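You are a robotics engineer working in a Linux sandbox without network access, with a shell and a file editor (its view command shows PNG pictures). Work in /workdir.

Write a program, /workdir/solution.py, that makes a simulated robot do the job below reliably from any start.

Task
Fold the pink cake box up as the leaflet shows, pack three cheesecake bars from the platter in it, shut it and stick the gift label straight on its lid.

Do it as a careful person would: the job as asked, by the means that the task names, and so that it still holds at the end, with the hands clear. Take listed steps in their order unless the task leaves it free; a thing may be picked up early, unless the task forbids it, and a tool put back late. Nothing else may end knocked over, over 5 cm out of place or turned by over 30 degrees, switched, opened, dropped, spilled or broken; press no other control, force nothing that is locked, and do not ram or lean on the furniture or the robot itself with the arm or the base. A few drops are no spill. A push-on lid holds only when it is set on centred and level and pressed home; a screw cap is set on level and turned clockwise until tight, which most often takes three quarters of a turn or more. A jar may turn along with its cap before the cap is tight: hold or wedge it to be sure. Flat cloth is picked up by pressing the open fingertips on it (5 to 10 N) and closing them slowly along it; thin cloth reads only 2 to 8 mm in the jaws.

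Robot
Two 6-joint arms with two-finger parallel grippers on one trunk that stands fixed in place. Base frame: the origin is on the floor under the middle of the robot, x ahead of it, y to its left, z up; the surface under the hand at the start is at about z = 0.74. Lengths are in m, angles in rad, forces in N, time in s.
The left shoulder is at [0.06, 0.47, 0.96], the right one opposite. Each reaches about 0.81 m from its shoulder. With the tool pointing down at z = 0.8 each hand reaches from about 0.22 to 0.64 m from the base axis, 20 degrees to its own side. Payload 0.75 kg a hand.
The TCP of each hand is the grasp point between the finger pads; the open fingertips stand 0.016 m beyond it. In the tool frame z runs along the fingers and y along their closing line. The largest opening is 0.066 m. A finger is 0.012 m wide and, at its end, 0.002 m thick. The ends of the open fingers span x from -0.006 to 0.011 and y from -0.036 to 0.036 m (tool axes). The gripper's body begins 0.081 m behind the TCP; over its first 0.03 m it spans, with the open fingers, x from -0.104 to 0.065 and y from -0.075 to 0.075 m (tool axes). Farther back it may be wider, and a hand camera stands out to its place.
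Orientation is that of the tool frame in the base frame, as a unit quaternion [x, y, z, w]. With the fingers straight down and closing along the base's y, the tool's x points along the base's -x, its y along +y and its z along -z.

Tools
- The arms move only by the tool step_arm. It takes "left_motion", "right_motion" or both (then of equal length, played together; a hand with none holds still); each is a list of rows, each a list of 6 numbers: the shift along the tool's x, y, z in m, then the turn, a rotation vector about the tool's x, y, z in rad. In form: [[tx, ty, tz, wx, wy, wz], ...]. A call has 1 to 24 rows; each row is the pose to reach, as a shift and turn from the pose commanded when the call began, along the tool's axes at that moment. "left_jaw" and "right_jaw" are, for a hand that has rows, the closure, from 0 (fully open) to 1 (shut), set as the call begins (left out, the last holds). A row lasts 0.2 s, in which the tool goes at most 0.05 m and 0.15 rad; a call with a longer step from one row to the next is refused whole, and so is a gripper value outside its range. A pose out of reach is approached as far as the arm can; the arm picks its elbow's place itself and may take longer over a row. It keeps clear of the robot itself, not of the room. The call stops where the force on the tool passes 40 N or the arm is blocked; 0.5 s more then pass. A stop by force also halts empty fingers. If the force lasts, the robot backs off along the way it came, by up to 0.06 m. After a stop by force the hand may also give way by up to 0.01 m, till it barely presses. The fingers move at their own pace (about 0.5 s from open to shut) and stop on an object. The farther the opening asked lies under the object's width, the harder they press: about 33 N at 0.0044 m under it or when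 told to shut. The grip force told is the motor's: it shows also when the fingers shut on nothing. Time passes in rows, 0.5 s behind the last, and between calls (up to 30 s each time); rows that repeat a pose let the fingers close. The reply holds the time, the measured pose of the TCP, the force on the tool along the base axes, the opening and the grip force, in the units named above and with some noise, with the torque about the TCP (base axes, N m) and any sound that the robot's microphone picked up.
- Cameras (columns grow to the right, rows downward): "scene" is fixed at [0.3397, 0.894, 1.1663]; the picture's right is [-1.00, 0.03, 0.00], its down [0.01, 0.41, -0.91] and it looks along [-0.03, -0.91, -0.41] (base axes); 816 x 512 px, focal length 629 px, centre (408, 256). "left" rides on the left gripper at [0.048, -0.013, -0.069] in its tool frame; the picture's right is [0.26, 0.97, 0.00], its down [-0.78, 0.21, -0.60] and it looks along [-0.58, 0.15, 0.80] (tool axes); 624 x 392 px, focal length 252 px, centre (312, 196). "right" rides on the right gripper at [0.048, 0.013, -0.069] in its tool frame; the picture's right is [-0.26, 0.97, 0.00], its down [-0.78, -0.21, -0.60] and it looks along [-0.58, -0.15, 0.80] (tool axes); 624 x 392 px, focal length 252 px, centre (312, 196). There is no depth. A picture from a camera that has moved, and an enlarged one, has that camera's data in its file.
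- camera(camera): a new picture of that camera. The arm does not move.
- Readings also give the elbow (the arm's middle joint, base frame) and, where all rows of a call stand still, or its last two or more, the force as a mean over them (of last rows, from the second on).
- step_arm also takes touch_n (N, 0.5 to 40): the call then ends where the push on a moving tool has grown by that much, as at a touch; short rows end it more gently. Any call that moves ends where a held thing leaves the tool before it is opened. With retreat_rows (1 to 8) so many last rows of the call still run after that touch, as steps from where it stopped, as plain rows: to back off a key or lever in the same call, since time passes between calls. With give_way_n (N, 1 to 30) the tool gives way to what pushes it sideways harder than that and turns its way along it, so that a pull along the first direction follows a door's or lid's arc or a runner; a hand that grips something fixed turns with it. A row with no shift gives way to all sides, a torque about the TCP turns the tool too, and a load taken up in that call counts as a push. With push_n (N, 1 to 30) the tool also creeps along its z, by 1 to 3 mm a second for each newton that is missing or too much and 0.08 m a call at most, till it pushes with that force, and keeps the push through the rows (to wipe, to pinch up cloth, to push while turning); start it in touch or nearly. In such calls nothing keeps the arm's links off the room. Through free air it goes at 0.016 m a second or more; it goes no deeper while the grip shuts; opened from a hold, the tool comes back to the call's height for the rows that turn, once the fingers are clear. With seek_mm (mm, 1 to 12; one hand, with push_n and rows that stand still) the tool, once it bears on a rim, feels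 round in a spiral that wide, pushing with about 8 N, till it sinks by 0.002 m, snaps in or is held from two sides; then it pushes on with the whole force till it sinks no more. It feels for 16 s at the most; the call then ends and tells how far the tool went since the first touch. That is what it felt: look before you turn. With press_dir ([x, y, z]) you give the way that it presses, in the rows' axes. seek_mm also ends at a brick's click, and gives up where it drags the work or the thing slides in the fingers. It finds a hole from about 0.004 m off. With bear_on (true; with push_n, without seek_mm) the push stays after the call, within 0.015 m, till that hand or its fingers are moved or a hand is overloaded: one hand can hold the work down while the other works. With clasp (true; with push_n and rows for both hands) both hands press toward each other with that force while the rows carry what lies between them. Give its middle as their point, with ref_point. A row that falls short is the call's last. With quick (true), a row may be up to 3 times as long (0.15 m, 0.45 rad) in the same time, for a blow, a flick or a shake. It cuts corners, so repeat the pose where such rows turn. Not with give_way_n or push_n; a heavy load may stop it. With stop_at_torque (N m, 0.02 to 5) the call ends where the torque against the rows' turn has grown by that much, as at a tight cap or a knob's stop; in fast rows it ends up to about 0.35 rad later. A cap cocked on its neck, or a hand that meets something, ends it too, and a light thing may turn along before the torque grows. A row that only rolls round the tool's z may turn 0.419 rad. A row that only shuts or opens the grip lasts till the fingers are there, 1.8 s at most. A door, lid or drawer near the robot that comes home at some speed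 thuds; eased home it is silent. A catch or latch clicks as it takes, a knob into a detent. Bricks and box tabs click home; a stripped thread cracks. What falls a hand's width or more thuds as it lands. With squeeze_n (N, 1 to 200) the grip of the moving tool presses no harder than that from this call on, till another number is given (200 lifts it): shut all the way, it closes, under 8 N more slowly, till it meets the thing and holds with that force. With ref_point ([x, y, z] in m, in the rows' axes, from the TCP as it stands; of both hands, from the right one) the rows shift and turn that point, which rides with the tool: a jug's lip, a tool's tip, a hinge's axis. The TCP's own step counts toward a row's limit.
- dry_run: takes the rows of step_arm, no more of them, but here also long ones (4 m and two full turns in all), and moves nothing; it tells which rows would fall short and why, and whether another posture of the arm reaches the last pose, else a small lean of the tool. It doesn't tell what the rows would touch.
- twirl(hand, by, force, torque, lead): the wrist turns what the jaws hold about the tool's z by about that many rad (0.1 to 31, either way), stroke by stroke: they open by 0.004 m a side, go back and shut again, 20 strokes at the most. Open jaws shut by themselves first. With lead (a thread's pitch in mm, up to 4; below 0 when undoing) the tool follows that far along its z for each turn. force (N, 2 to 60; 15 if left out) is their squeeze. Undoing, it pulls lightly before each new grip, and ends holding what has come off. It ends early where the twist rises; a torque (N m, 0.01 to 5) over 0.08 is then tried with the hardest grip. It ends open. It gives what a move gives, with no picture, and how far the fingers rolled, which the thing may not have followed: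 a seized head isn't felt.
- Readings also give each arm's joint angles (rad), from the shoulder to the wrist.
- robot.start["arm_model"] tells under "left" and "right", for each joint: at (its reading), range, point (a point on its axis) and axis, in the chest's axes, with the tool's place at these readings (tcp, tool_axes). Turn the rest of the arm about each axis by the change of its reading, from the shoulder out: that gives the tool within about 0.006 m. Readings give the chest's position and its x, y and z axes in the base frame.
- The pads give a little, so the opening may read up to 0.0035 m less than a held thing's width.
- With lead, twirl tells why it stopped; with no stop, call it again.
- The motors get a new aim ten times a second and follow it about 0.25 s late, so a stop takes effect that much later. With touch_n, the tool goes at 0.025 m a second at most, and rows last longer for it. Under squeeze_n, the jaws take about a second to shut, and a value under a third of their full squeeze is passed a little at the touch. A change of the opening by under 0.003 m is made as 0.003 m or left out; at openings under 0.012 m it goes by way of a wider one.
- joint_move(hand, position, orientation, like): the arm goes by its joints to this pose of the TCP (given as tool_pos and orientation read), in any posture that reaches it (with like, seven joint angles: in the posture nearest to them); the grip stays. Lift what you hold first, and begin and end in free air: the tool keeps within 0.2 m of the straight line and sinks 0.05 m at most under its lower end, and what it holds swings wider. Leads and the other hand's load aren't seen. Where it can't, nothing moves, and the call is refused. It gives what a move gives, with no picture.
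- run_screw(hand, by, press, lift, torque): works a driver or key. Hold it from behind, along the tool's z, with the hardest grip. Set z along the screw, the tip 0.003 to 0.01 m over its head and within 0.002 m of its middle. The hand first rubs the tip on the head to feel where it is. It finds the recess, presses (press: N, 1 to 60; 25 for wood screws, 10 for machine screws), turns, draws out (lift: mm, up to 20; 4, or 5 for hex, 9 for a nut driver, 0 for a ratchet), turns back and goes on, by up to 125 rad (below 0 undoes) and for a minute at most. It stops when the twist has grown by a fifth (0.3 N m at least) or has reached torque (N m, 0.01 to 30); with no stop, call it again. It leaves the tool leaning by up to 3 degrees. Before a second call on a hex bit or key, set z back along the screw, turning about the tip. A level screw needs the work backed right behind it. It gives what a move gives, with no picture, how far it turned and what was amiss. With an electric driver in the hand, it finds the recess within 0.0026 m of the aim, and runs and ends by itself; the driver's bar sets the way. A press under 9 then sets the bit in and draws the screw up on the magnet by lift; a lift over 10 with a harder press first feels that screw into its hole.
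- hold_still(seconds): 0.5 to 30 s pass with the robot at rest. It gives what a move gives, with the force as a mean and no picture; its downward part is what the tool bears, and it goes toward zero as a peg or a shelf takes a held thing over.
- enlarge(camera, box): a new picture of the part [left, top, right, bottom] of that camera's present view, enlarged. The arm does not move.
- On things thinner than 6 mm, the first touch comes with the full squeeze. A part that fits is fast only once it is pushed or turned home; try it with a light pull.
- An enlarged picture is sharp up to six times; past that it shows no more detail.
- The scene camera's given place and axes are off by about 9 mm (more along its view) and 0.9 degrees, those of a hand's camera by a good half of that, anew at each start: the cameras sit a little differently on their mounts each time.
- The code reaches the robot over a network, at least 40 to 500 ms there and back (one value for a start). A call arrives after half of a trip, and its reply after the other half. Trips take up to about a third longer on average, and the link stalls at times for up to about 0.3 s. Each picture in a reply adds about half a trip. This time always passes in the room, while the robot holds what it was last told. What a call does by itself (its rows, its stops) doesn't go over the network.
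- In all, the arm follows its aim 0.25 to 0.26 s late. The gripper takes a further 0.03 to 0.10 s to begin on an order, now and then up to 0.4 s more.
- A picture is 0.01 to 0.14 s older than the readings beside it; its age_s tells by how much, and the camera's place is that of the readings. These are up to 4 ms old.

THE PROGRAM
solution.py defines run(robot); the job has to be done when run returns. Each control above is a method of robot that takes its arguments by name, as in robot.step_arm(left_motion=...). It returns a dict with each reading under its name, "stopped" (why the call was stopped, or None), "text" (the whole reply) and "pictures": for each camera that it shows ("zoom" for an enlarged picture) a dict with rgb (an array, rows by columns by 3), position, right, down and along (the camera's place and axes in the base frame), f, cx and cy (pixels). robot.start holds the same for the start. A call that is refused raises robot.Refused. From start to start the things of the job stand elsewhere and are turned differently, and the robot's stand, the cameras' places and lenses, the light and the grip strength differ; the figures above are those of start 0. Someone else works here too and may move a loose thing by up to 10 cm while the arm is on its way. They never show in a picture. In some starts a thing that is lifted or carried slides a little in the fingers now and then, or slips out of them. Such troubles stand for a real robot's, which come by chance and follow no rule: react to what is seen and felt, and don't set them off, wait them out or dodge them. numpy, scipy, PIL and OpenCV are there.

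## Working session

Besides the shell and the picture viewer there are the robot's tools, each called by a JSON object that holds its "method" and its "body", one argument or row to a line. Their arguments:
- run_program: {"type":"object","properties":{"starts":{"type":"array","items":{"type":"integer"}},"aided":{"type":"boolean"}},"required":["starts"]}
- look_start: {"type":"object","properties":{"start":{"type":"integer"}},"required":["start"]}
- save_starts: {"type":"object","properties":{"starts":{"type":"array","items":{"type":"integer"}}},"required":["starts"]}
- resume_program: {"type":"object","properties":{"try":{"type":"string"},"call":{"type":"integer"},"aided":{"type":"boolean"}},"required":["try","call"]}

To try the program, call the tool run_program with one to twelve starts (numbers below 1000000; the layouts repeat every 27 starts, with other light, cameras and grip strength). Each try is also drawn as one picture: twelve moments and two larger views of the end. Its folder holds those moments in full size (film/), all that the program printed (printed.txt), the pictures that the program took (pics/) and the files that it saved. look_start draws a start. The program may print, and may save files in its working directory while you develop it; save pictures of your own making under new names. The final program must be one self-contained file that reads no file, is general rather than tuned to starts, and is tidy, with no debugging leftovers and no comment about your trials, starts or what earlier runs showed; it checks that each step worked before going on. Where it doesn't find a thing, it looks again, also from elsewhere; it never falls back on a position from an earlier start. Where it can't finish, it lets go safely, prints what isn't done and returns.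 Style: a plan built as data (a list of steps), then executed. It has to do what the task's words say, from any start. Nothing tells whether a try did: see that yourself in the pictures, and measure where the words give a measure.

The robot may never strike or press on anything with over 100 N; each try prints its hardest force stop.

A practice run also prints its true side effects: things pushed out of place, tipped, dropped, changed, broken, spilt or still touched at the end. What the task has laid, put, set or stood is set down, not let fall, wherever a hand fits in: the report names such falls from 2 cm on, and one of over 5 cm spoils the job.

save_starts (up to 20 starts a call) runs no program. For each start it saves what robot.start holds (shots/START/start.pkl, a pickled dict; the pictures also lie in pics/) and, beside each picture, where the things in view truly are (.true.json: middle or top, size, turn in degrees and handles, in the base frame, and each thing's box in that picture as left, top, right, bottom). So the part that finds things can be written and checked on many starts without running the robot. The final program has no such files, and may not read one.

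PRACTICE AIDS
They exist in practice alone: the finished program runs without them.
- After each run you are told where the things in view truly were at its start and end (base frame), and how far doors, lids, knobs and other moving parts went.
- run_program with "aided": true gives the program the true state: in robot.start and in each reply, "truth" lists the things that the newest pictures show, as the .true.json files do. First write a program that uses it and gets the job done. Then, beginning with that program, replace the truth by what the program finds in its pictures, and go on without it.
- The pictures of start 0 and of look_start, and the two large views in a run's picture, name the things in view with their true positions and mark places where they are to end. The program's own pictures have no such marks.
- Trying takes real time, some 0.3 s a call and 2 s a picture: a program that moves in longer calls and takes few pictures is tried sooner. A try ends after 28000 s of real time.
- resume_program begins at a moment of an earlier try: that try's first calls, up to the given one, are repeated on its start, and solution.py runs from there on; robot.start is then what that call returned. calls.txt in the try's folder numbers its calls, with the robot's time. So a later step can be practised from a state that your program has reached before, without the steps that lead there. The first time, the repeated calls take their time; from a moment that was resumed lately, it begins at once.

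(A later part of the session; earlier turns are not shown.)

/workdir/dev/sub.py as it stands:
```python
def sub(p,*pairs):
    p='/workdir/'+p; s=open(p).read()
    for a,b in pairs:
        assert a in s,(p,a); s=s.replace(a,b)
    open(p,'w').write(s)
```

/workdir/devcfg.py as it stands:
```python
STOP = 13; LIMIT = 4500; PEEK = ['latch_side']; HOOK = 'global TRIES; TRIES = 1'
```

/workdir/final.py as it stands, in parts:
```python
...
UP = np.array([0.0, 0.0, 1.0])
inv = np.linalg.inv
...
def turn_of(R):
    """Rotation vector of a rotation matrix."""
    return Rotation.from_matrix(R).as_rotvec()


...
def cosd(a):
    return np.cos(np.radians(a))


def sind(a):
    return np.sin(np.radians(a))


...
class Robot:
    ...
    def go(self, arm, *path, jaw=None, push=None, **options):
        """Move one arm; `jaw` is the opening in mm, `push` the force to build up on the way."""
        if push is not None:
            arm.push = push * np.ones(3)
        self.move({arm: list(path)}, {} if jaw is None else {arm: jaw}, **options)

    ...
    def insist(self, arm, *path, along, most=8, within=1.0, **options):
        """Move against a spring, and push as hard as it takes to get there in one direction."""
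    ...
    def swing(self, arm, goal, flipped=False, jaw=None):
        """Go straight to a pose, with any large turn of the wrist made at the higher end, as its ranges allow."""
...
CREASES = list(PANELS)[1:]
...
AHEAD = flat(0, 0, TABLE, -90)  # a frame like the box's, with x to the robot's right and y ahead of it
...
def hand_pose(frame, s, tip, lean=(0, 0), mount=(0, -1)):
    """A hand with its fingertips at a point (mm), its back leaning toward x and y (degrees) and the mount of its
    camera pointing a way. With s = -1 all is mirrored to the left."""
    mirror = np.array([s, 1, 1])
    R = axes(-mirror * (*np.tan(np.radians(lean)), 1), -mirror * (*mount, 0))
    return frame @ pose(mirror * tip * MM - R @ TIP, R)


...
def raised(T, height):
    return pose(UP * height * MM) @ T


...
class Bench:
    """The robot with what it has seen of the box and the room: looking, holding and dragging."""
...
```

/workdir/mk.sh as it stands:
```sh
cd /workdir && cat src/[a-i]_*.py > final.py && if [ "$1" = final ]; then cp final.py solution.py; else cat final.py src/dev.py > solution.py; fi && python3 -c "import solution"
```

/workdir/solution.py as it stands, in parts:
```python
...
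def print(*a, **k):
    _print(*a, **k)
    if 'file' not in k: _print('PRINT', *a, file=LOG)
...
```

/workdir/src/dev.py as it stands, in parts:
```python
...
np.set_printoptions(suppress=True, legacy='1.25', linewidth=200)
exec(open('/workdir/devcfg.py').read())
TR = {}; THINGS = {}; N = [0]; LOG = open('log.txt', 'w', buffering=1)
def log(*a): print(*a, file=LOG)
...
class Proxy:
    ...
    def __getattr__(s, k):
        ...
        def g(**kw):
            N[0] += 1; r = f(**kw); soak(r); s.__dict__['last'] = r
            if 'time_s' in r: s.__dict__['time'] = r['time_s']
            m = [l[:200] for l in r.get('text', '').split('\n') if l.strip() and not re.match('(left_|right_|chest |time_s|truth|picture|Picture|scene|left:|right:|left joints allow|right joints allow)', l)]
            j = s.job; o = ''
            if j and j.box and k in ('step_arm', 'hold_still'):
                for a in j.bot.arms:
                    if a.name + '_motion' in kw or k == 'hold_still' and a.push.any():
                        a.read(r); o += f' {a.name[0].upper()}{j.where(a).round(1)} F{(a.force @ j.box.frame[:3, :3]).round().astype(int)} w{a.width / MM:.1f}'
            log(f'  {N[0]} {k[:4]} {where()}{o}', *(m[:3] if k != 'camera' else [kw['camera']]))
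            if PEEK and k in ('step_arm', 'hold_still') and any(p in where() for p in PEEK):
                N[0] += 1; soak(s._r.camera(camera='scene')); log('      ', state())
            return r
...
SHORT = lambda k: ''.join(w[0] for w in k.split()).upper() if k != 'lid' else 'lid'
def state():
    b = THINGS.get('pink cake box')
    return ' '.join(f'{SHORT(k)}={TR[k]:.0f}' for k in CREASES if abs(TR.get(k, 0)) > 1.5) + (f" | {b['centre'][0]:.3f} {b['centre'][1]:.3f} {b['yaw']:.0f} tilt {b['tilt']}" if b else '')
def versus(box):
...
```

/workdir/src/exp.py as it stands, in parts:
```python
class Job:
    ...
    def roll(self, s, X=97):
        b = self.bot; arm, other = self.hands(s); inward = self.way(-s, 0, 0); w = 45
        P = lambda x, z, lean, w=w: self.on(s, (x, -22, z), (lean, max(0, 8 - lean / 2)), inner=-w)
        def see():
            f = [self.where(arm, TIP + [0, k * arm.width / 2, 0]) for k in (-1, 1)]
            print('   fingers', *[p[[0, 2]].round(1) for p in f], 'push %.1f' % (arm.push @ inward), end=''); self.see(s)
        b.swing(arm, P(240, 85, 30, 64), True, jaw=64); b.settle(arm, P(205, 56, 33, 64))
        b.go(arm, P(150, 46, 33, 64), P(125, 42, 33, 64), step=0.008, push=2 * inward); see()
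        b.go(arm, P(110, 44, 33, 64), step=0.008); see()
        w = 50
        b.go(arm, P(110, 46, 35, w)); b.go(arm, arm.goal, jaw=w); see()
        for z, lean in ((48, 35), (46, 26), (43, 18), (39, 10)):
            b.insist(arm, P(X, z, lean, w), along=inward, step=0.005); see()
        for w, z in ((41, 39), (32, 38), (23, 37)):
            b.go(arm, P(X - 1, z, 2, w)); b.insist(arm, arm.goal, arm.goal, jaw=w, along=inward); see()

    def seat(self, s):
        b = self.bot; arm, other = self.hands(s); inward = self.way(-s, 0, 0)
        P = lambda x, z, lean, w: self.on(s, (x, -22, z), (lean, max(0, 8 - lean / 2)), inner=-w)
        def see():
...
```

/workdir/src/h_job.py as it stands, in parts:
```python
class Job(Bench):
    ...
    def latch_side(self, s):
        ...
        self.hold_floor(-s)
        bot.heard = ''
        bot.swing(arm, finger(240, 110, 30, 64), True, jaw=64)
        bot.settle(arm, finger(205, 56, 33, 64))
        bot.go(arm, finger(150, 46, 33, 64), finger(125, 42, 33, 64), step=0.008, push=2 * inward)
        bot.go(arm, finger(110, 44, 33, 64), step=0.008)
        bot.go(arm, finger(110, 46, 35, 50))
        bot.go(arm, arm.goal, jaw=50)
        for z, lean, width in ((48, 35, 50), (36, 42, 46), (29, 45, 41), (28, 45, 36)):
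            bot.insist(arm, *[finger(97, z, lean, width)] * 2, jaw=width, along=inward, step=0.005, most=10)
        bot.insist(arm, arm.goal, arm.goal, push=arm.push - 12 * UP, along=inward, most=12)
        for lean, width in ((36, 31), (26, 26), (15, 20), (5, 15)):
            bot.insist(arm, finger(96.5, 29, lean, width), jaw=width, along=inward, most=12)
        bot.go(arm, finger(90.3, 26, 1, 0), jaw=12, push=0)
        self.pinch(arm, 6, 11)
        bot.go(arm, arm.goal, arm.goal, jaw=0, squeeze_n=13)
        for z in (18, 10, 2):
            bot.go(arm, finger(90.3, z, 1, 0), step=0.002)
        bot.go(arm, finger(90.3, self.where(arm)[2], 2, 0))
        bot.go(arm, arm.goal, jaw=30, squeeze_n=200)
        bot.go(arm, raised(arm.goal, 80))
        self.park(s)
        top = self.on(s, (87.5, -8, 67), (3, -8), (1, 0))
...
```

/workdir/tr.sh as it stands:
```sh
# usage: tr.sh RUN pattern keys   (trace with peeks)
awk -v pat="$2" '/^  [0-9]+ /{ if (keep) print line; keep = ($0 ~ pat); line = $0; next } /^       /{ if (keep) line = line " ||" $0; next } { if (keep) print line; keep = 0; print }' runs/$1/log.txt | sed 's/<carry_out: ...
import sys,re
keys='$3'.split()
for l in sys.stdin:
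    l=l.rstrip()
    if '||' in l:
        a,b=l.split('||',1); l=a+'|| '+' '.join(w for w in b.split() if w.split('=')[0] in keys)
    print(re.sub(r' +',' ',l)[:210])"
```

```bash
cd /workdir && sh tr.sh 079_start3 "step (pinch:[0-9]+<)?latch_side" "LO LT LI F B" | tail -n +11
```

```text
 530 latch_side:1317 L[-91.3 -25.3 61.7] F[ 0 1 -1] w66.0 || F=80 B=80 LO=62 LT=56 LI=46
 532 latch_side:1318 L[-92.4 -24.9 61.5] F[ 1 0 -1] w49.9 || F=80 B=80 LO=69 LT=55 LI=45
 534 latch_side:1320 L[-79.8 -24. 63.4] F[-3 -2 1] w50.1 || F=80 B=80 LO=84 LT=48 LI=38
 536 latch_side:1320 L[-78.5 -24. 64. ] F[-3 0 0] w50.4 || F=80 B=80 LO=85 LT=46 LI=37
 538 latch_side:1320 L[-77.4 -24.4 64.2] F[-3 -1 0] w50.1 || F=80 B=80 LO=86 LT=46 LI=36
 540 latch_side:1320 L[-78. -26.1 55.3] F[-1 0 2] w46.5 || F=80 B=80 LO=90 LT=49 LI=40
 542 latch_side:1320 L[-78.5 -26.1 55.2] F[0 1 1] w46.2 || F=80 B=80 LO=89 LT=50 LI=40
 544 latch_side:1320 L[-80.1 -25.9 54.1] F[0 0 1] w46.2 || F=80 B=80 LO=87 LT=53 LI=41
 546 latch_side:1320 L[-82. -25.2 47.8] F[0 0 2] w42.1 || F=80 B=80 LO=88 LT=59 LI=50
 548 latch_side:1320 L[-83.6 -25. 44.9] F[ 0 -1 3] w34.3 || F=80 B=80 LO=89 LT=66 LI=59
 550 latch_side:1321 L[-87. -25.7 39.2] F[4 1 7] w35.0 || F=80 B=80 LO=88 LT=70 LI=73
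 552 latch_side:1321 L[-86.9 -25.8 39. ] F[4 3 6] w34.7 || F=81 B=80 LO=88 LT=71 LI=74
 554 latch_side:1321 L[-86.9 -25.8 38.9] F[3 3 7] w34.7 || F=81 B=80 LO=88 LT=71 LI=74
 556 latch_side:1321 L[-86.6 -26.6 38.3] F[2 2 6] w34.7 || F=81 B=80 LO=88 LT=71 LI=74
 558 latch_side:1323 L[-83.3 -30.3 36.1] F[-1 0 1] w31.3 || F=81 B=80 LO=88 LT=70 LI=73
 560 latch_side:1323 L[-83.9 -31.8 32.1] F[2 1 1] w26.7 stopped in row 2 (left hand): the held thing left the tool; the commanded pose is now the measured one || F=81 B=81 LO=89 LT=68 LI=86
 562 latch_side:1323 R[ 49.6 -21.6 2.8] F[-2 1 14] w0.0 || F=81 B=81 LO=88 LT=68 LI=86
 564 latch_side:1323 L[-83.9 -31.6 32.6] F[1 0 0] w26.2 || F=81 B=81 LO=88 LT=68 LI=86
 566 latch_side:1323 L[-85.2 -32.1 33.7] F[-3 -2 1] w20.7 || F=81 B=81 LO=89 LT=67 LI=94
 568 latch_side:1323 L[-85. -32. 33.8] F[-1 0 1] w20.7 || F=81 B=81 LO=89 LT=67 LI=94
 570 latch_side:1323 L[-84.9 -32. 33.8] F[-1 -1 3] w20.7 || F=81 B=81 LO=89 LT=67 LI=94
 572 latch_side:1323 L[-85.2 -32. 33.7] F[ 1 -1 0] w20.5 || F=81 B=81 LO=89 LT=67 LI=94
 574 latch_side:1323 L[-87.7 -31.9 32.5] F[ 0 -1 4] w13.6 stopped in row 2 (left hand): the held thing left the tool; the commanded pose is now the measured one || F=81 B=81 LO=89 LT=67 LI=105
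 576 latch_side:1323 R[ 49.7 -22.3 3. ] F[ 0 2 14] w0.0 || F=81 B=81 LO=89 LT=67 LI=105
 578 latch_side:1323 L[-87.6 -31.8 31. ] F[-5 -2 6] w13.6 || F=81 B=81 LO=90 LT=67 LI=106
 580 latch_side:1323 L[-87.5 -31.8 30.5] F[-4 -2 4] w13.3 || F=81 B=81 LO=90 LT=67 LI=106
 582 latch_side:1323 L[-87.9 -31.5 29.5] F[-3 -1 4] w13.3 || F=82 B=82 LO=90 LT=67 LI=106
 584 latch_side:1323 L[-87.9 -31.4 29.2] F[-2 -2 3] w13.1 || F=82 B=82 LO=90 LT=67 LI=106
 586 latch_side:1324 L[-88.3 -29.9 32.2] F[-2 -3 -3] w12.0 || F=82 B=82 LO=90 LT=67 LI=108
 588 pinch:1101<latch_side:1325 L[-89.1 -28.9 32. ] F[-3 -3 -1] w8.5 || F=82 B=82 LO=90 LT=67 LI=113
 590 latch_side:1326 L[-89.1 -28.8 32. ] F[-4 -3 -2] w8.5 || F=82 B=82 LO=90 LT=67 LI=113
 592 latch_side:1328 L[-89. -28.7 31.7] F[-9 -5 11] w8.5 || F=82 B=82 LO=90 LT=67 LI=113
 594 latch_side:1328 L[-88.2 -28.2 31.9] F[-14 -7 23] w8.5 || F=82 B=82 LO=90 LT=66 LI=114
 596 latch_side:1328 L[-87.5 -26.8 29.3] F[-15 -8 28] w8.7 || F=82 B=82 LO=90 LT=67 LI=113
 598 latch_side:1329 L[-88.1 -26.8 29.2] F[ 7 2 -7] w8.5 || F=82 B=82 LO=90 LT=66 LI=114
 600 latch_side:1330 L[-87. -26. 37.7] F[ 4 1 -2] w29.7 || F=82 B=82 LO=88 LT=59 LI=97
 602 latch_side:1331 L[-89.8 -25.6 116.7] F[ 0 0 -1] w29.4 || F=82 B=82 LO=88 LT=42 LI=68
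 626 latch_side:1336 L[-87.5 -10.2 68.8] F[-4 -4 4] w0.0 || F=82 B=82 LO=52 LT=45 LI=72
 628 latch_side:1336 L[-84.2 -9.9 68.1] F[ 0 -3 17] w0.0 || F=82 B=82 LO=55 LT=42 LI=75
 630 latch_side:1336 L[-83.2 -10.1 68. ] F[ 2 -2 23] w0.0 || F=82 B=82 LO=56 LT=40 LI=77
LOOK 649 3537/0.74 3594/0.84 cpu 2.3 err [ 4.5 -1.4 0.4] LO+32 LI-47 RFE+8 || F=82 B=82 LO=56 LT=39 LI=68
PRINT FAILED 12 latch the left wall it did not work in 1 tries
PRINT END 12 t=944 real 288 | F=82 B=82 LFE=81 LBE=82 LO=56 LT=39 LI=68 RFE=79 RBE=81 RI=22 | 0.337 -0.031 -88 tilt 0
```

```bash
cd /workdir && python3 - <<'EOF'
import sys; sys.path.insert(0,'/workdir/dev')
from sub import sub
sub('src/h_job.py',
("""        for z, lean, width in ((48, 35, 50), (36, 42, 46), (29, 45, 41), (28, 45, 36)):
            bot.insist(arm, *[finger(97, z, lean, width)] * 2, jaw=width, along=inward, step=0.005, most=10)
        bot.insist(arm, arm.goal, arm.goal, push=arm.push - 12 * UP, along=inward, most=12)
        for lean, width in ((36, 31), (26, 26), (15, 20), (5, 15)):
            bot.insist(arm, finger(96.5, 29, lean, width), jaw=width, along=inward, most=12)
        bot.go(arm, finger(90.3, 26, 1, 0), jaw=12, push=0)
""","""        for z, lean in ((48, 35), (46, 26), (43, 18), (39, 10)):
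            bot.insist(arm, finger(97, z, lean, 50), along=inward, step=0.005)
        for width, z in ((41, 39), (32, 38), (23, 37)):
            bot.go(arm, finger(96, z, 2, width))
            bot.insist(arm, arm.goal, arm.goal, jaw=width, along=inward)
        bot.go(arm, finger(95, 28, 2, 23), push=0, step=0.005)
        bot.go(arm, finger(90.3, 28, 1, 0), jaw=12)
"""))
sub('src/dev.py',("log('      ', state())","log('      ', state(1))"),("def state():","def state(d=0):"),("={TR[k]:.0f}' for k in CREASES if abs(TR.get","={TR[k]:.{d}f}' for k in CREASES if abs(TR.get"))
EOF
sh mk.sh; rm -f log.txt; grep -l "click" runs/0[3-7]*_start5/log.txt runs/0[3-7]*_start5/printed.txt 2>/dev/null | tr '\n' ' '
```

```text
runs/059_start5/printed.txt runs/063_start5/printed.txt 
```

{"method": "resume_program", "body": {
  "try": "077_start8",
  "call": 486,
  "aided": true
}}

```text
start 8: the program ran to its end; ended at 1118 s after 141 calls; force stops 0; side effects: none; picture: runs/080_start8/film.png
truly, at the start (base frame, m): pink cake box middle [0.379, -0.01, 0.741], turned -59.0 degrees; cheesecake bar middle [0.658, 0.396, 0.758], turned 118.0 degrees; pink cake box inside top [0.382, -0.008, 0.743], turned -59.0 degrees; cheesecake bar middle [0.516, 0.332, 0.758], turned 117.0 degrees; cheesecake bar middle [0.587, 0.364, 0.758], turned 113.0 degrees; gift label middle [0.535, -0.344, 0.815], turned -87.0 degrees; pink cake box front wall middle [0.304, -0.056, 0.741], turned to 0.0 degrees (shut 90.0, open 0.0); pink cake box right front ear middle [0.365, -0.153, 0.741], turned to -0.0 degrees (shut 90.0, open 0.0); pink cake box right outer wall middle [0.444, -0.117, 0.741], turned to -0.0 degrees (shut 90.0, open 0.0); pink cake box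 right wall top middle [0.462, -0.147, 0.741], turned to 0.0 degrees (shut 90.0, open 0.0); pink cake box left front ear middle [0.245, 0.043, 0.741], turned to -0.0 degrees (shut 90.0, open 0.0); pink cake box right inner wall middle [0.48, -0.176, 0.741], turned to 0.0 degrees (shut 90.0, open 0.0); pink cake box back wall middle [0.454, 0.036, 0.741], turned to -0.0 degrees (shut 90.0, open 0.0); pink cake box right back ear middle [0.513, -0.063, 0.741], turned to 0.0 degrees (shut 90.0, open 0.0); pink cake box left outer wall middle [0.314, 0.097, 0.741], turned to -0.0 degrees (shut 90.0, open 0.0); pink cake box left wall top middle [0.296, 0.127, 0.741], turned to 0.0 degrees (shut 90.0, open 0.0)
truly, at the end (base frame, m): pink cake box middle [0.361, 0.001, 0.741], turned -88.0 degrees; cheesecake bar middle [0.658, 0.396, 0.758], turned 118.0 degrees; pink cake box inside top [0.365, 0.001, 0.743], turned -88.0 degrees; cheesecake bar middle [0.516, 0.332, 0.758], turned 117.0 degrees; cheesecake bar middle [0.587, 0.364, 0.758], turned 113.0 degrees; gift label middle [0.535, -0.344, 0.815], turned -87.0 degrees; pink cake box left lid wing middle [0.418, 0.108, 0.86], turned to 0.0 degrees (shut 90.0, open 0.0); pink cake box right lid wing middle [0.427, -0.102, 0.86], turned to 0.0 degrees (shut 90.0, open 0.0); pink cake box left wall top middle [0.357, 0.091, 0.805], turned to 86.9 degrees (shut 90.0, open 0.0); pink cake box right inner wall middle [0.369, -0.191, 0.754], turned to 22.0 degrees (shut 90.0, open 0.0); pink cake box right front ear middle [0.332, -0.096, 0.773], turned to 77.7 degrees (shut 90.0, open 0.0); pink cake box right wall top middle [0.368, -0.159, 0.742], turned to 0.8 degrees (shut 90.0, open 0.0); pink cake box left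 outer wall middle [0.357, 0.094, 0.773], turned to 89.5 degrees (shut 90.0, open 0.0); pink cake box left inner wall middle [0.357, 0.087, 0.774], turned to 92.5 degrees (shut 90.0, open 0.0); pink cake box left back ear middle [0.39, 0.092, 0.773], turned to 89.5 degrees (shut 90.0, open 0.0); pink cake box right outer wall middle [0.366, -0.124, 0.742], turned to 0.5 degrees (shut 90.0, open 0.0)
truly, parts that move: pink cake box front wall turns from 90 (shut) to 0 (open) degrees: 0 at the start, 0 to 150.4 on the way, 87.9 at the end; pink cake box right front ear turns from 90 (shut) to 0 (open) degrees: -0 at the start, -35.9 to 132.1 on the way, 77.7 at the end; pink cake box right outer wall turns from 90 (shut) to 0 (open) degrees: -0 at the start, -0.1 to 0.8 on the way, 0.5 at the end; pink cake box right wall top turns from 90 (shut) to 0 (open) degrees: 0 at the start, -1.1 to 2.3 on the way, 0.8 at the end; pink cake box left front ear turns from 90 (shut) to 0 (open) degrees: -0 at the start, -16.7 to 137 on the way, 89.5 at the end; pink cake box right inner wall turns from 90 (shut) to 0 (open) degrees: 0 at the start, 0 to 46.8 on the way, 22 at the end; pink cake box back wall turns from 90 (shut) to 0 (open) degrees: -0 at the start, -0.4 to 148.3 on the way, 87.9 at the end; pink cake box right back ear turns from 90 (shut) to 0 (open) degrees: 0 at the start, -27.8 to 139.4 on the way, 81.6 at the end
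END step 13 t=1118 real 405 | F=88 B=88 LFE=90 LBE=90 LO=90 LT=87 LI=92 RFE=78 RBE=82 RI=22 | 0.361 0.001 -88 tilt 0
```

```bash
cd /workdir && sh tr.sh 080_start8 "step (pinch:[0-9]+<)?latch_side" "LO LT LI F B LFE" | tail -n +8
```

```text
 511 latch_side:1314 L[-176.6 -19.2 75.5] F[1 1 0] w66.1 || F=82.7 B=82.2 LFE=81.0 LO=43.6 LT=46.9 LI=21.7
 513 latch_side:1315 L[-98.5 -26.2 58. ] F[-3 0 1] w66.1 || F=82.1 B=81.0 LFE=85.5 LO=71.2 LT=57.0 LI=39.0
 515 latch_side:1316 L[-84.2 -26.8 60.3] F[-2 -1 3] w66.1 || F=82.1 B=81.0 LFE=85.2 LO=69.7 LT=58.1 LI=40.9
 517 latch_side:1317 L[-90.6 -25.4 59.1] F[ 2 1 -1] w66.1 || F=82.1 B=81.0 LFE=83.1 LO=60.8 LT=60.3 LI=44.4
 519 latch_side:1318 L[-91.3 -25.5 59.6] F[ 0 1 -1] w50.2 || F=81.9 B=80.6 LFE=84.7 LO=67.7 LT=58.8 LI=43.7
 521 latch_side:1320 L[-79. -25.5 59.7] F[-3 -2 1] w50.2 || F=81.9 B=80.5 LFE=87.9 LO=82.5 LT=53.2 LI=38.0
 523 latch_side:1320 L[-77.8 -25.6 60. ] F[-3 0 2] w50.2 || F=81.9 B=80.5 LFE=88.3 LO=84.2 LT=52.3 LI=37.1
 525 latch_side:1320 L[-75.7 -26.6 60.7] F[-2 0 1] w50.2 || F=81.9 B=80.5 LFE=88.9 LO=86.9 LT=50.6 LI=35.2
 527 latch_side:1320 L[-72.2 -27.6 56.5] F[-2 -1 1] w50.0 || F=81.9 B=80.5 LFE=89.3 LO=88.7 LT=56.2 LI=38.5
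 529 latch_side:1320 L[-72. -27.6 56.4] F[-2 -1 1] w50.2 || F=81.9 B=80.5 LFE=89.3 LO=88.8 LT=56.0 LI=38.5
 531 latch_side:1320 L[-73.4 -28.2 55.8] F[-1 0 0] w50.0 || F=81.9 B=80.5 LFE=89.0 LO=87.4 LT=57.5 LI=39.7
 533 latch_side:1320 L[-74.5 -27.7 55.1] F[-1 -1 1] w50.0 || F=81.9 B=80.5 LFE=88.6 LO=85.6 LT=58.8 LI=41.1
 535 latch_side:1320 L[-75.3 -26.5 48.9] F[-1 -2 2] w50.0 || F=81.9 B=80.5 LFE=87.9 LO=82.5 LT=64.6 LI=48.9
 537 latch_side:1320 L[-75.3 -26.5 48.8] F[-2 0 1] w50.0 || F=81.9 B=80.5 LFE=87.9 LO=82.5 LT=64.6 LI=49.0
 539 latch_side:1320 L[-73.8 -26.8 48.9] F[-2 -1 1] w50.4 || F=81.9 B=80.5 LFE=88.3 LO=84.0 LT=63.5 LI=48.5
 541 latch_side:1320 L[-71.7 -27. 43.5] F[-2 -1 2] w50.0 || F=81.9 B=80.5 LFE=88.7 LO=86.2 LT=69.0 LI=50.4
 543 latch_side:1322 L[-73.2 -28.2 39. ] F[-1 -1 2] w50.0 || F=81.9 B=80.6 LFE=88.8 LO=86.6 LT=67.4 LI=60.7
 545 latch_side:1323 L[-74.3 -27.6 38.7] F[-2 -1 2] w41.0 || F=82.0 B=81.0 LFE=89.1 LO=88.1 LT=71.3 LI=61.6
 547 latch_side:1323 L[-74.2 -27.6 38.7] F[-2 0 2] w41.0 || F=82.0 B=81.0 LFE=89.2 LO=88.2 LT=71.3 LI=61.5
 549 latch_side:1323 L[-74. -27.5 38.7] F[0 0 2] w41.2 || F=82.0 B=81.0 LFE=89.2 LO=88.4 LT=71.3 LI=61.4
 551 latch_side:1323 L[-74. -27.5 38.5] F[-1 1 3] w41.2 || F=82.0 B=81.0 LFE=89.2 LO=88.5 LT=71.4 LI=61.3
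 553 latch_side:1322 L[-79.5 -28.3 34.7] F[ 4 1 -1] w41.2 || F=82.0 B=81.1 LFE=89.1 LO=87.9 LT=73.3 LI=67.8
 555 latch_side:1323 L[-80.2 -28.4 34.4] F[ 4 1 -1] w32.6 || F=82.0 B=81.2 LFE=89.1 LO=88.2 LT=73.3 LI=73.1
 557 latch_side:1322 L[-82.5 -28.6 33.4] F[ 4 2 -1] w32.6 || F=82.0 B=81.2 LFE=89.2 LO=88.4 LT=73.4 LI=77.3
 559 latch_side:1323 L[-83.1 -29. 33.4] F[ 6 3 -1] w22.9 || F=82.0 B=81.3 LFE=89.2 LO=88.7 LT=73.1 LI=84.8
 561 latch_side:1323 L[-83.7 -28.8 33.5] F[ 4 0 -2] w22.9 || F=82.0 B=81.4 LFE=89.2 LO=88.7 LT=73.2 LI=85.5
 563 latch_side:1324 L[-85.6 -28.7 26. ] F[ 0 -1 2] w22.7 || F=82.0 B=81.5 LFE=89.3 LO=89.0 LT=73.2 LI=91.8
 565 latch_side:1325 L[-87.2 -28.6 25.2] F[7 2 2] w13.5 || F=82.1 B=81.8 LFE=89.4 LO=89.4 LT=72.2 LI=101.2
 567 pinch:1101<latch_side:1326 L[-89.4 -28.5 25.6] F[6 1 0] w8.5 || F=82.3 B=82.2 LFE=89.5 LO=89.9 LT=69.6 LI=110.5
 569 latch_side:1327 L[-89.4 -28.6 25.6] F[5 1 0] w8.6 || F=82.3 B=82.3 LFE=89.5 LO=89.9 LT=69.5 LI=110.5
 571 latch_side:1329 L[-89.3 -28.2 25.5] F[-2 -3 16] w8.6 || F=82.4 B=82.4 LFE=89.5 LO=89.9 LT=69.6 LI=110.4
 573 latch_side:1329 L[-89.2 -27.5 23.5] F[-6 -6 23] w9.0 || F=82.6 B=82.6 LFE=89.6 LO=90.0 LT=72.0 LI=108.1
 575 latch_side:1329 L[-89.5 -25.4 11.6] F[-3 -4 20] w9.0 || F=82.8 B=82.9 LFE=89.5 LO=89.7 LT=76.8 LI=103.5
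 577 latch_side:1330 L[-89.4 -25.5 11.1] F[7 2 1] w8.8 || F=82.9 B=82.9 LFE=89.5 LO=89.7 LT=77.5 LI=102.8
 579 latch_side:1331 L[-90.1 -26.2 11.3] F[-1 -1 -1] w29.9 || F=82.9 B=82.9 LFE=89.5 LO=89.6 LT=76.8 LI=102.4
 581 latch_side:1332 L[-94.4 -26.7 85.3] F[ 0 1 -2] w29.9 || F=82.9 B=82.9 LFE=89.5 LO=89.6 LT=76.8 LI=102.4
 604 latch_side:1337 L[-83.4 -6.9 70.8] F[0 0 1] w0.0 || F=82.9 B=82.9 LFE=89.5 LO=89.6 LT=76.7 LI=102.4
 606 latch_side:1337 L[-84.8 -8. 67.2] F[ 2 0 12] w0.0 || F=83.0 B=82.9 LFE=89.4 LO=89.6 LT=79.5 LI=99.8
 608 latch_side:1337 L[-84.8 -7.6 66.5] F[ 2 1 21] w0.0 heard: click, click || F=86.8 B=86.6 LFE=89.5 LO=89.5 LT=86.2 LI=93.2
LOOK 626 3175/0.88 3154/0.89 cpu 2.4 err [ 1. -1.5 0.1] || F=88 B=88 LFE=90 LO=90 LT=87 LI=92
== call 627 t=1118 next 13:crease the right wall | F=88 B=88 LFE=90 LBE=90 LO=90 LT=87 LI=92 RFE=78 RBE=82 RI=22 | 0.361 0.001 -88 tilt 0
PRINT END 13 t=1118 real 405 | F=88 B=88 LFE=90 LBE=90 LO=90 LT=87 LI=92 RFE=78 RBE=82 RI=22 | 0.361 0.001 -88 tilt 0
```

```bash
cd /workdir && awk '/next 23:/{p=1} p' runs/077_start10/log.txt | grep -v "came\|park\|hold:\|hover" | sed 's/<carry_out:[0-9]*//; s/step //' | cut -c1-200 | head -42; echo; awk '/next 14:/{p=1} p&&/^LOOK/{exit} p' runs/077_start10/log.txt | grep -v "came\|park\|hold:\|hover\|join" | sed 's/<carry_out:[0-9]*//; s/step //' | cut -c1-150 | tail -28
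cat final.py > solution.py; cat >> solution.py <<'EOF'

def run(robot):
    job = Bench(robot); bot = job.bot; arm = bot.right
    for s, arm in ((1, bot.right),):
      for ang in (0, 15, 30, 45, 60, 90):
        out = []
        for y in (60, 160):
          for z in (-14, 2):
            P = lambda x: hand_pose(AHEAD, s, (y, x, z), (0, 0), (-cosd(ang), -sind(ang)))
            bot.swing(arm, raised(P(330), 90), jaw=66)
            xs = list(range(320, 205, -5))
            rows = [np.r_[T[:3, 3], turn_of(T[:3, :3])].tolist() for T in (inv(arm.command) @ P(x) for x in xs)]
            t = robot.dry_run(right_motion=rows)['text']
            m = re.search(r'row (\d+)', t)
            out.append(xs[int(m.group(1)) - 1] if m else None)
            if ang == 0 and y == 60 and z == 2: print(t[:500])
        print(ang, out)
EOF
```

```text
== call 1233 t=2131 next 23:shut the lid | F=89 B=90 T=58 LFE=90 LBE=90 LW=80 LO=90 LT=81 LI=98 RFE=90 RBE=90 RW=85 RO=90 RT=91 RI=89 | 0.350 -0.013 -93 tilt 0
  1243 shut:1484 R[ 39.4  52.4 250.1] F[ 1 -3 -1] w38.5
  1244 shut:1485 R[ 39.2  52.7 212.7] F[0 0 1] w38.5
  1245 shut:1485 R[ 38.2  51.4 206.6] F[ 3 -2 -1] w38.5
  1246 shut:1485 R[ 35.3  50.6 210.2] F[ 2 -2 -1] w38.5
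  1247 shut:1486 R[ 32.7  46.  161.2] F[2 0 6] w38.9
  1248 shut:1488 R[ 31.3  22.4 151.8] F[-2  1  1] w38.5
  1249 shut:1488 R[ 31.3  12.2 145.8] F[-3  3  3] w39.6
  1250 shut:1488 R[ 30.4   4.2 138.1] F[1 1 4] w39.2 stopped in row 3 (right hand): the held thing left the tool; the commanded pose is now the measured one
  1251 shut:1488 L[-88.5 -21.   67.5] F[ 1  0 11] w0.0
  1252 shut:1488 R[ 30.2   4.  138.2] F[-2  4  0] w39.2
  1253 shut:1490 R[ 30.   -5.4 131.7] F[0 3 2] w39.2
  1254 shut:1490 R[ 28.4 -16.2 120.1] F[1 2 2] w39.2
  1255 shut:1490 R[ 27.8 -17.8 117.3] F[ 1 -1  2] w39.2 stopped in row 1 (right hand): the held thing left the tool; the commanded pose is now the measured one
  1256 shut:1490 L[-90.3 -20.8  66.6] F[ 0 -1  6] w0.0
  1257 shut:1490 R[ 25.4 -24.1 106. ] F[2 0 4] w39.2
  1258 shut:1490 R[ 24.6 -28.4  96.1] F[ 2 -1  3] w39.2
  1259 shut:1490 R[ 24.4 -30.8  88.7] F[ 0 -1  2] w39.2
  1260 shut:1493 R[ 25.7 -35.  110.4] F[ 1 -2  1] w38.9
  1261 shut:1494 R[ 25.4 -34.4 109.2] F[-1  0  3] w59.8
  1262 shut:1495 R[ 26.1 -39.4  80.6] F[ 0 -1  4] w59.8
  1263 shut:1496 R[ 27.9 -41.1  72.5] F[-3  1  4] w59.8
  1264 let_go:1052<shut:1497 R[ 28.2 -41.1  72.4] F[-1  0  1] w59.8
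  1265 let_go:1053<shut:1497 R[ 25.9 -37.8 130.4] F[ 0  1 -2] w59.8
  1268 let_go:1052<shut:1499 L[-89.5 -19.2  70.6] F[ 0  2 -2] w0.0
  1269 let_go:1053<shut:1499 L[-87.3 -14.2 161.7] F[ 0  0 -1] w0.0
LOOK 1275 1520/0.77 1643/0.93 cpu 1.8 err [ 3.  -0.4 -0.3] LT+9 LI-8 || F=90 B=91 lid=45 T=64 LFE=90 LBE=90 LW=88 LO=90 LT=81 LI=98 RFE=90 RBE=90 RW=88 RO=90 RT=90 RI=89 | 0.349 -0.015 -93 tilt 0
  1285 shut:1484 R[ 34.9 -29.  253.4] F[ 3 -1 -1] w38.9
  1286 shut:1485 R[ 33.  -27.3 218.2] F[0 1 1] w38.9
  1287 shut:1485 R[ 34.4 -30.  212.7] F[-1  1  1] w38.9
  1288 shut:1485 R[ 33.5 -32.1 212.1] F[-1  0  0] w38.9
  1289 shut:1486 R[ 36.6  40.1 152.1] F[ 2 -2  0] w38.9
  1290 shut:1488 R[ 33.   16.2 143.3] F[-3  3  0] w38.9
  1291 shut:1488 R[ 33.9   3.1 133.4] F[-3  3 -1] w38.9
  1292 shut:1488 R[ 34.2  -7.2 120.9] F[-2  2  0] w38.9
  1293 shut:1490 R[ 34.7 -16.1 111.7] F[-2  2  1] w38.9
  1294 shut:1490 R[ 35.  -24.3 101.1] F[-3  1  0] w38.5
  1295 shut:1490 R[ 34.4 -28.2  89.7] F[0 1 2] w38.5
  1296 shut:1490 R[ 33.6 -30.1  84.5] F[2 0 6] w38.5
  1297 shut:1490 R[ 32.7 -31.4  82.7] F[ 7 -4 15] w37.8
  1298 shut:1493 R[ 35.8 -40.6  85.6] F[ 2 -1  1] w38.9
  1299 shut:1494 R[ 35.  -40.9  86.1] F[ 2 -1  1] w59.8

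  810 latch_side:1317 R[ 86.2 -24.   61.2] F[-2  2 -1] w65.9
  811 latch_side:1318 R[ 87.4 -24.1  61. ] F[-1  2  0] w50.0
  812 latch_side:1320 R[ 76.2 -24.3  62.5] F[ 3 -2  1] w50.0
  813 latch_side:1320 R[ 74.4 -23.2  57.5] F[ 4 -2  0] w50.0
  814 latch_side:1320 R[ 73.1 -22.6  51.3] F[ 3 -1  2] w50.0
  815 latch_side:1320 R[ 72.4 -22.6  44.9] F[2 0 2] w50.0
  816 latch_side:1322 R[ 74.4 -23.2  41.6] F[ 1 -1  1] w50.0
  817 latch_side:1323 R[ 76.9 -23.6  41.4] F[ 6 -2  4] w40.0
  818 latch_side:1323 R[ 76.9 -23.5  41.4] F[ 6 -3  4] w39.6
  819 latch_side:1323 R[ 76.9 -23.4  41.4] F[ 7 -2  4] w39.6
  820 latch_side:1323 R[ 76.8 -23.4  41.4] F[ 7 -2  6] w40.0
  821 latch_side:1322 R[ 77.3 -23.6  39.8] F[-2  2  0] w39.2
  822 latch_side:1323 R[ 80.6 -24.1  39.5] F[ 2  1 -1] w32.0
  823 latch_side:1322 R[ 81.3 -24.2  39.6] F[-2  2  1] w32.0
  824 latch_side:1323 R[ 85.8 -24.   39.2] F[ 2  0 -1] w22.0 stopped in row 2 (right hand): the held thing left the tool; the commanded pose is now th
  825 latch_side:1323 L[-51.1 -22.8   2.8] F[-1  0 17] w0.0
  826 latch_side:1323 R[ 85.6 -24.1  39.3] F[ 2 -1 -3] w22.3
  827 latch_side:1323 R[ 85.3 -23.8  40. ] F[ 4 -2 -5] w22.3
  828 latch_side:1324 R[ 85.  -22.6  39.2] F[ 6 -3  7] w22.3
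  829 latch_side:1325 R[ 88.1 -21.2  38.5] F[ 1 -1  6] w14.4
  830 pinch:1101<latch_side:1326 R[ 88.4 -21.2  38.5] F[-1 -1  5] w13.7
PRINT latch the right wall: the right hand missed the card: its jaws read 13.7 mm
  832 withdraw:953 R[ 90.  -22.1  36.4] F[-1  0  1] w65.9
  833 withdraw:954 R[ 93.  -15.  103.1] F[-1 -1 -1] w65.9
  834 withdraw:955 R[ 92.8 -15.1 132.1] F[ 0  0 -1] w65.9
  836 withdraw:953 L[-52.1 -22.7   3. ] F[-2 -2  1] w0.0
  837 withdraw:954 L[-54.2 -20.9  74.8] F[ 1 -1 -2] w0.0
  838 withdraw:955 L[-56.5 -21.1 130.4] F[ 1  0 -1] w0.0
```

{"method": "run_program", "body": {
  "starts": [5],
  "aided": true
}}

```text
start 5: the program ran to its end; ended at 38 s after 49 calls; force stops 0; side effects: none; picture: runs/081_start5/film.png
truly, at the start (base frame, m): pink cake box middle [0.286, 0.003, 0.741], turned -90.0 degrees; cheesecake bar middle [0.465, 0.371, 0.758], turned 20.0 degrees; pink cake box inside top [0.29, 0.003, 0.743], turned -90.0 degrees; cheesecake bar middle [0.493, 0.299, 0.758], turned 25.0 degrees; cheesecake bar middle [0.436, 0.444, 0.758], turned 24.0 degrees; gift label middle [0.562, -0.331, 0.815], turned -124.0 degrees; platter middle [0.465, 0.371, 0.743], turned 22.0 degrees; pink cake box right outer wall middle [0.287, -0.122, 0.741], turned to -0.0 degrees (shut 90.0, open 0.0); pink cake box right wall top middle [0.287, -0.157, 0.741], turned to 0.0 degrees (shut 90.0, open 0.0); pink cake box right front ear middle [0.2, -0.112, 0.741], turned to -0.0 degrees (shut 90.0, open 0.0); pink cake box front wall middle [0.199, 0.003, 0.741], turned to -0.0 degrees (shut 90.0, open 0.0); pink cake box right back ear middle [0.373, -0.111, 0.741], turned to 0.0 degrees (shut 90.0, open 0.0); pink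 cake box back wall middle [0.374, 0.004, 0.741], turned to -0.0 degrees (shut 90.0, open 0.0); pink cake box right inner wall middle [0.287, -0.191, 0.741], turned to 0.0 degrees (shut 90.0, open 0.0); pink cake box right lid wing middle [0.462, -0.101, 0.741], turned to 0.0 degrees (shut 90.0, open 0.0); pink cake box left outer wall middle [0.286, 0.128, 0.741], turned to -0.0 degrees (shut 90.0, open 0.0)
truly, at the end (base frame, m): pink cake box middle [0.286, 0.003, 0.741], turned -90.0 degrees; cheesecake bar middle [0.465, 0.371, 0.758], turned 20.0 degrees; pink cake box inside top [0.29, 0.003, 0.743], turned -90.0 degrees; cheesecake bar middle [0.493, 0.299, 0.758], turned 25.0 degrees; cheesecake bar middle [0.436, 0.444, 0.758], turned 24.0 degrees; gift label middle [0.562, -0.331, 0.815], turned -124.0 degrees; pink cake box right wall top middle [0.287, -0.157, 0.741], turned to 0.0 degrees (shut 90.0, open 0.0); pink cake box right inner wall middle [0.287, -0.191, 0.741], turned to 0.0 degrees (shut 90.0, open 0.0); pink cake box right outer wall middle [0.287, -0.122, 0.741], turned to -0.0 degrees (shut 90.0, open 0.0); pink cake box right back ear middle [0.373, -0.111, 0.741], turned to 0.0 degrees (shut 90.0, open 0.0); pink cake box right front ear middle [0.2, -0.112, 0.741], turned to -0.0 degrees (shut 90.0, open 0.0); pink cake box right lid wing middle [0.462, -0.101, 0.741], turned to 0.0 degrees (shut 90.0, open 0.0); pink cake box back wall middle [0.374, 0.004, 0.741], turned to -0.0 degrees (shut 90.0, open 0.0); pink cake box front wall middle [0.199, 0.003, 0.741], turned to -0.0 degrees (shut 90.0, open 0.0); pink cake box lid middle [0.461, 0.004, 0.741], turned to -0.0 degrees (shut 90.0, open 0.0); pink cake box tuck flap middle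 [0.543, 0.004, 0.741], turned to -0.0 degrees (shut 90.0, open 0.0)
truly, parts that move: pink cake box right outer wall turns from 90 (shut) to 0 (open) degrees: -0 at the start, -0 to -0 on the way, -0 at the end; pink cake box right wall top turns from 90 (shut) to 0 (open) degrees: 0 at the start, 0 to 0 on the way, 0 at the end; pink cake box right front ear turns from 90 (shut) to 0 (open) degrees: -0 at the start, -0 to -0 on the way, -0 at the end; pink cake box front wall turns from 90 (shut) to 0 (open) degrees: -0 at the start, -0 to -0 on the way, -0 at the end; pink cake box right back ear turns from 90 (shut) to 0 (open) degrees: 0 at the start, 0 to 0 on the way, 0 at the end; pink cake box back wall turns from 90 (shut) to 0 (open) degrees: -0 at the start, -0 to -0 on the way, -0 at the end; pink cake box right inner wall turns from 90 (shut) to 0 (open) degrees: 0 at the start, 0 to 0 on the way, 0 at the end; pink cake box right lid wing turns from 90 (shut) to 0 (open) degrees: 0 at the start, 0 to 0 on the way, 0 at the end
right hand would fall short: row 15, 16, 17, 18, 19, 20, 21, 22, 23 (row 15: the arm would meet the robot's body; short by 0.004 m and 0.0 rad; no clear posture reaches the last pose from here)
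0 [250, 250, 250, 250]
15 [250, 250, 250, 250]
30 [250, 250, 250, 250]
45 [245, 240, 240, 240]
60 [230, 230, 230, 230]
90 [275, None, 275, None]
```

```bash
cd /workdir; for r in 078_start3 079_start3 080_start8 081_start5; do stat -c '%w %y %n' runs/$r runs/$r/film.png | cut -c12-20,47-56,72-; done; ls -l --time-style=full-iso ck | tail -3; grep -h "LEAFLET" runs/07[67]_*/log.txt | tr '\n' ';'; awk '/next 23:/{p=1} p' runs/077_start10/log.txt | grep "LOOK\|shut:149[0-6] R" | sed 's/<carry_out:[0-9]*//; s/step //; s/LFE.*RI=//' | cut -c1-120 | tail -32; grep -n "def shut" -A32 src/exp.py | head -60
```

```text
16:52:42. 17:18:56. runs/078_start3
17:18:56. 00:00:00. runs/078_start3/film.png
17:23:43. 17:29:22. runs/079_start3
17:29:21. 00:00:00. runs/079_start3/film.png
17:31:00. 18:01:33. runs/080_start8
18:01:33. 00:00:00. runs/080_start8/film.png
18:05:55. 18:06:58. runs/081_start5
18:06:58. 00:00:00. runs/081_start5/film.png
-rw-r--r-- 1 agent agent 13139 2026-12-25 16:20:27.159347646 +0000 946.80_0.2953_0.2974.pkl
-rw-r--r-- 1 agent agent 13169 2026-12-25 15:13:43.801592791 +0000 947.40_0.2803_0.2888.pkl
-rw-r--r-- 1 agent agent 13259 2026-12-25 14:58:45.297561824 +0000 99.60_0.2882_0.2818.pkl
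LEAFLET 0.627 -7;LEAFLET 0.627 -7;LEAFLET 0.651 -3;LEAFLET 0.641 -3;LEAFLET 0.641 -3;LEAFLET 0.641 -3;LEAFLET 0.641 -3;LEAFLET 0.703 0;LEAFLET 0.703 0;LEAFLET 0.703 0;LEAFLET 0.703 0;LEAFLET 0.627 0;LEAFLET 0.645 3;LEAFLET 0.681 -2;LEAFLET 0.675 1;LEAFLET 0.621 5;LEAFLET 0.689 7;LEAFLET 0.703 -1;LEAFLET 0.725 -1;LOOK 1275 1520/0.77 1643/0.93 cpu 1.8 err [ 3.  -0.4 -0.3] LT+9 LI-8 || F=90 B=91 lid=45 T=64 89 | 0.349 -0.015 -93 tilt
LOOK 1311 1526/0.78 1698/0.93 cpu 2.1 err [ 3.8 -1.  -0.4] LT+9 LI-8 || F=91 B=91 lid=55 T=55 89 | 0.348 -0.014 -93 tilt
LOOK 1347 1508/0.77 1658/0.91 cpu 1.8 err [ 3.6 -0.6  0.2] LT+9 LI-8 || F=91 B=91 lid=51 T=56 89 | 0.348 -0.018 -93 tilt
LOOK 1383 1551/0.80 1726/0.92 cpu 2.4 err [ 3.5 -1.5 -0.7] LT+9 LI-8 || F=91 B=91 lid=55 T=55 89 | 0.348 -0.018 -92 tilt
```

```bash
cd /workdir && grep -n "    def " src/exp.py | sed -n '22,60p' | tr '\n' ' '; echo; grep -l "lid=8[5-9]\|lid=9" runs/0[5-7]*_start5/printed.txt | tr '\n' ' '; python3 dev/looks.py runs/077_start10 1275x 1311x
```

```text
160:    def park(self, s): 163:    def side_rock(self, s, top=45): 167:    def front_push(self): 178:    def fold_front_ear(self, s): 191:    def see(self, s): 195:    def lift_side(self, s): 210:    def crease_top(self, s): 222:    def roll(self, s, X=97): 225:        def see(): 238:    def seat(self, s): 241:        def see(): 251:    def press_top(self, s): 261:    def clear(self): 269:    def pack(self, x): 285:    def bars(self): 289:    def spread(self): 297:    def lid_frame(self, lam=0): 301:    def flap(self, T, s, x, y, phi, back=0, off=0): 305:    def clamp(self, s): 311:    def unclamp(self, s): 315:    def lidsee(self, arm): 319:    def fold_tuck(self, top=120): 328:    def wing_frame(self, s, e): 331:    def turn_wing(self, s, top=105): 341:    def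 squeeze_wing(self, s): 351:    def close(self, a=117, d=35, w=39): 355:        def P(y, z, lean, w=w):   # tip of the front finger 358:        def C(lam, lean): 373:    def label_look(self): 382:    def lsee(self, box=[520, 330, 816, 512]): 386:    def peel(self): 397:    def stick(self): 401:        def see(): Traceback (most recent call last):
  File "/workdir/dev/looks.py", line 37, in <module>
    d = load(sys.argv[1], int(n.rstrip('x')))
  File "/workdir/dev/looks.py", line 22, in load
    assert name in m[n - 2 + i], m[n - 2 + i]
           ^^^^^^^^^^^^^^^^^^^^
AssertionError: runs/077_start10/pics/1190_right.png
```

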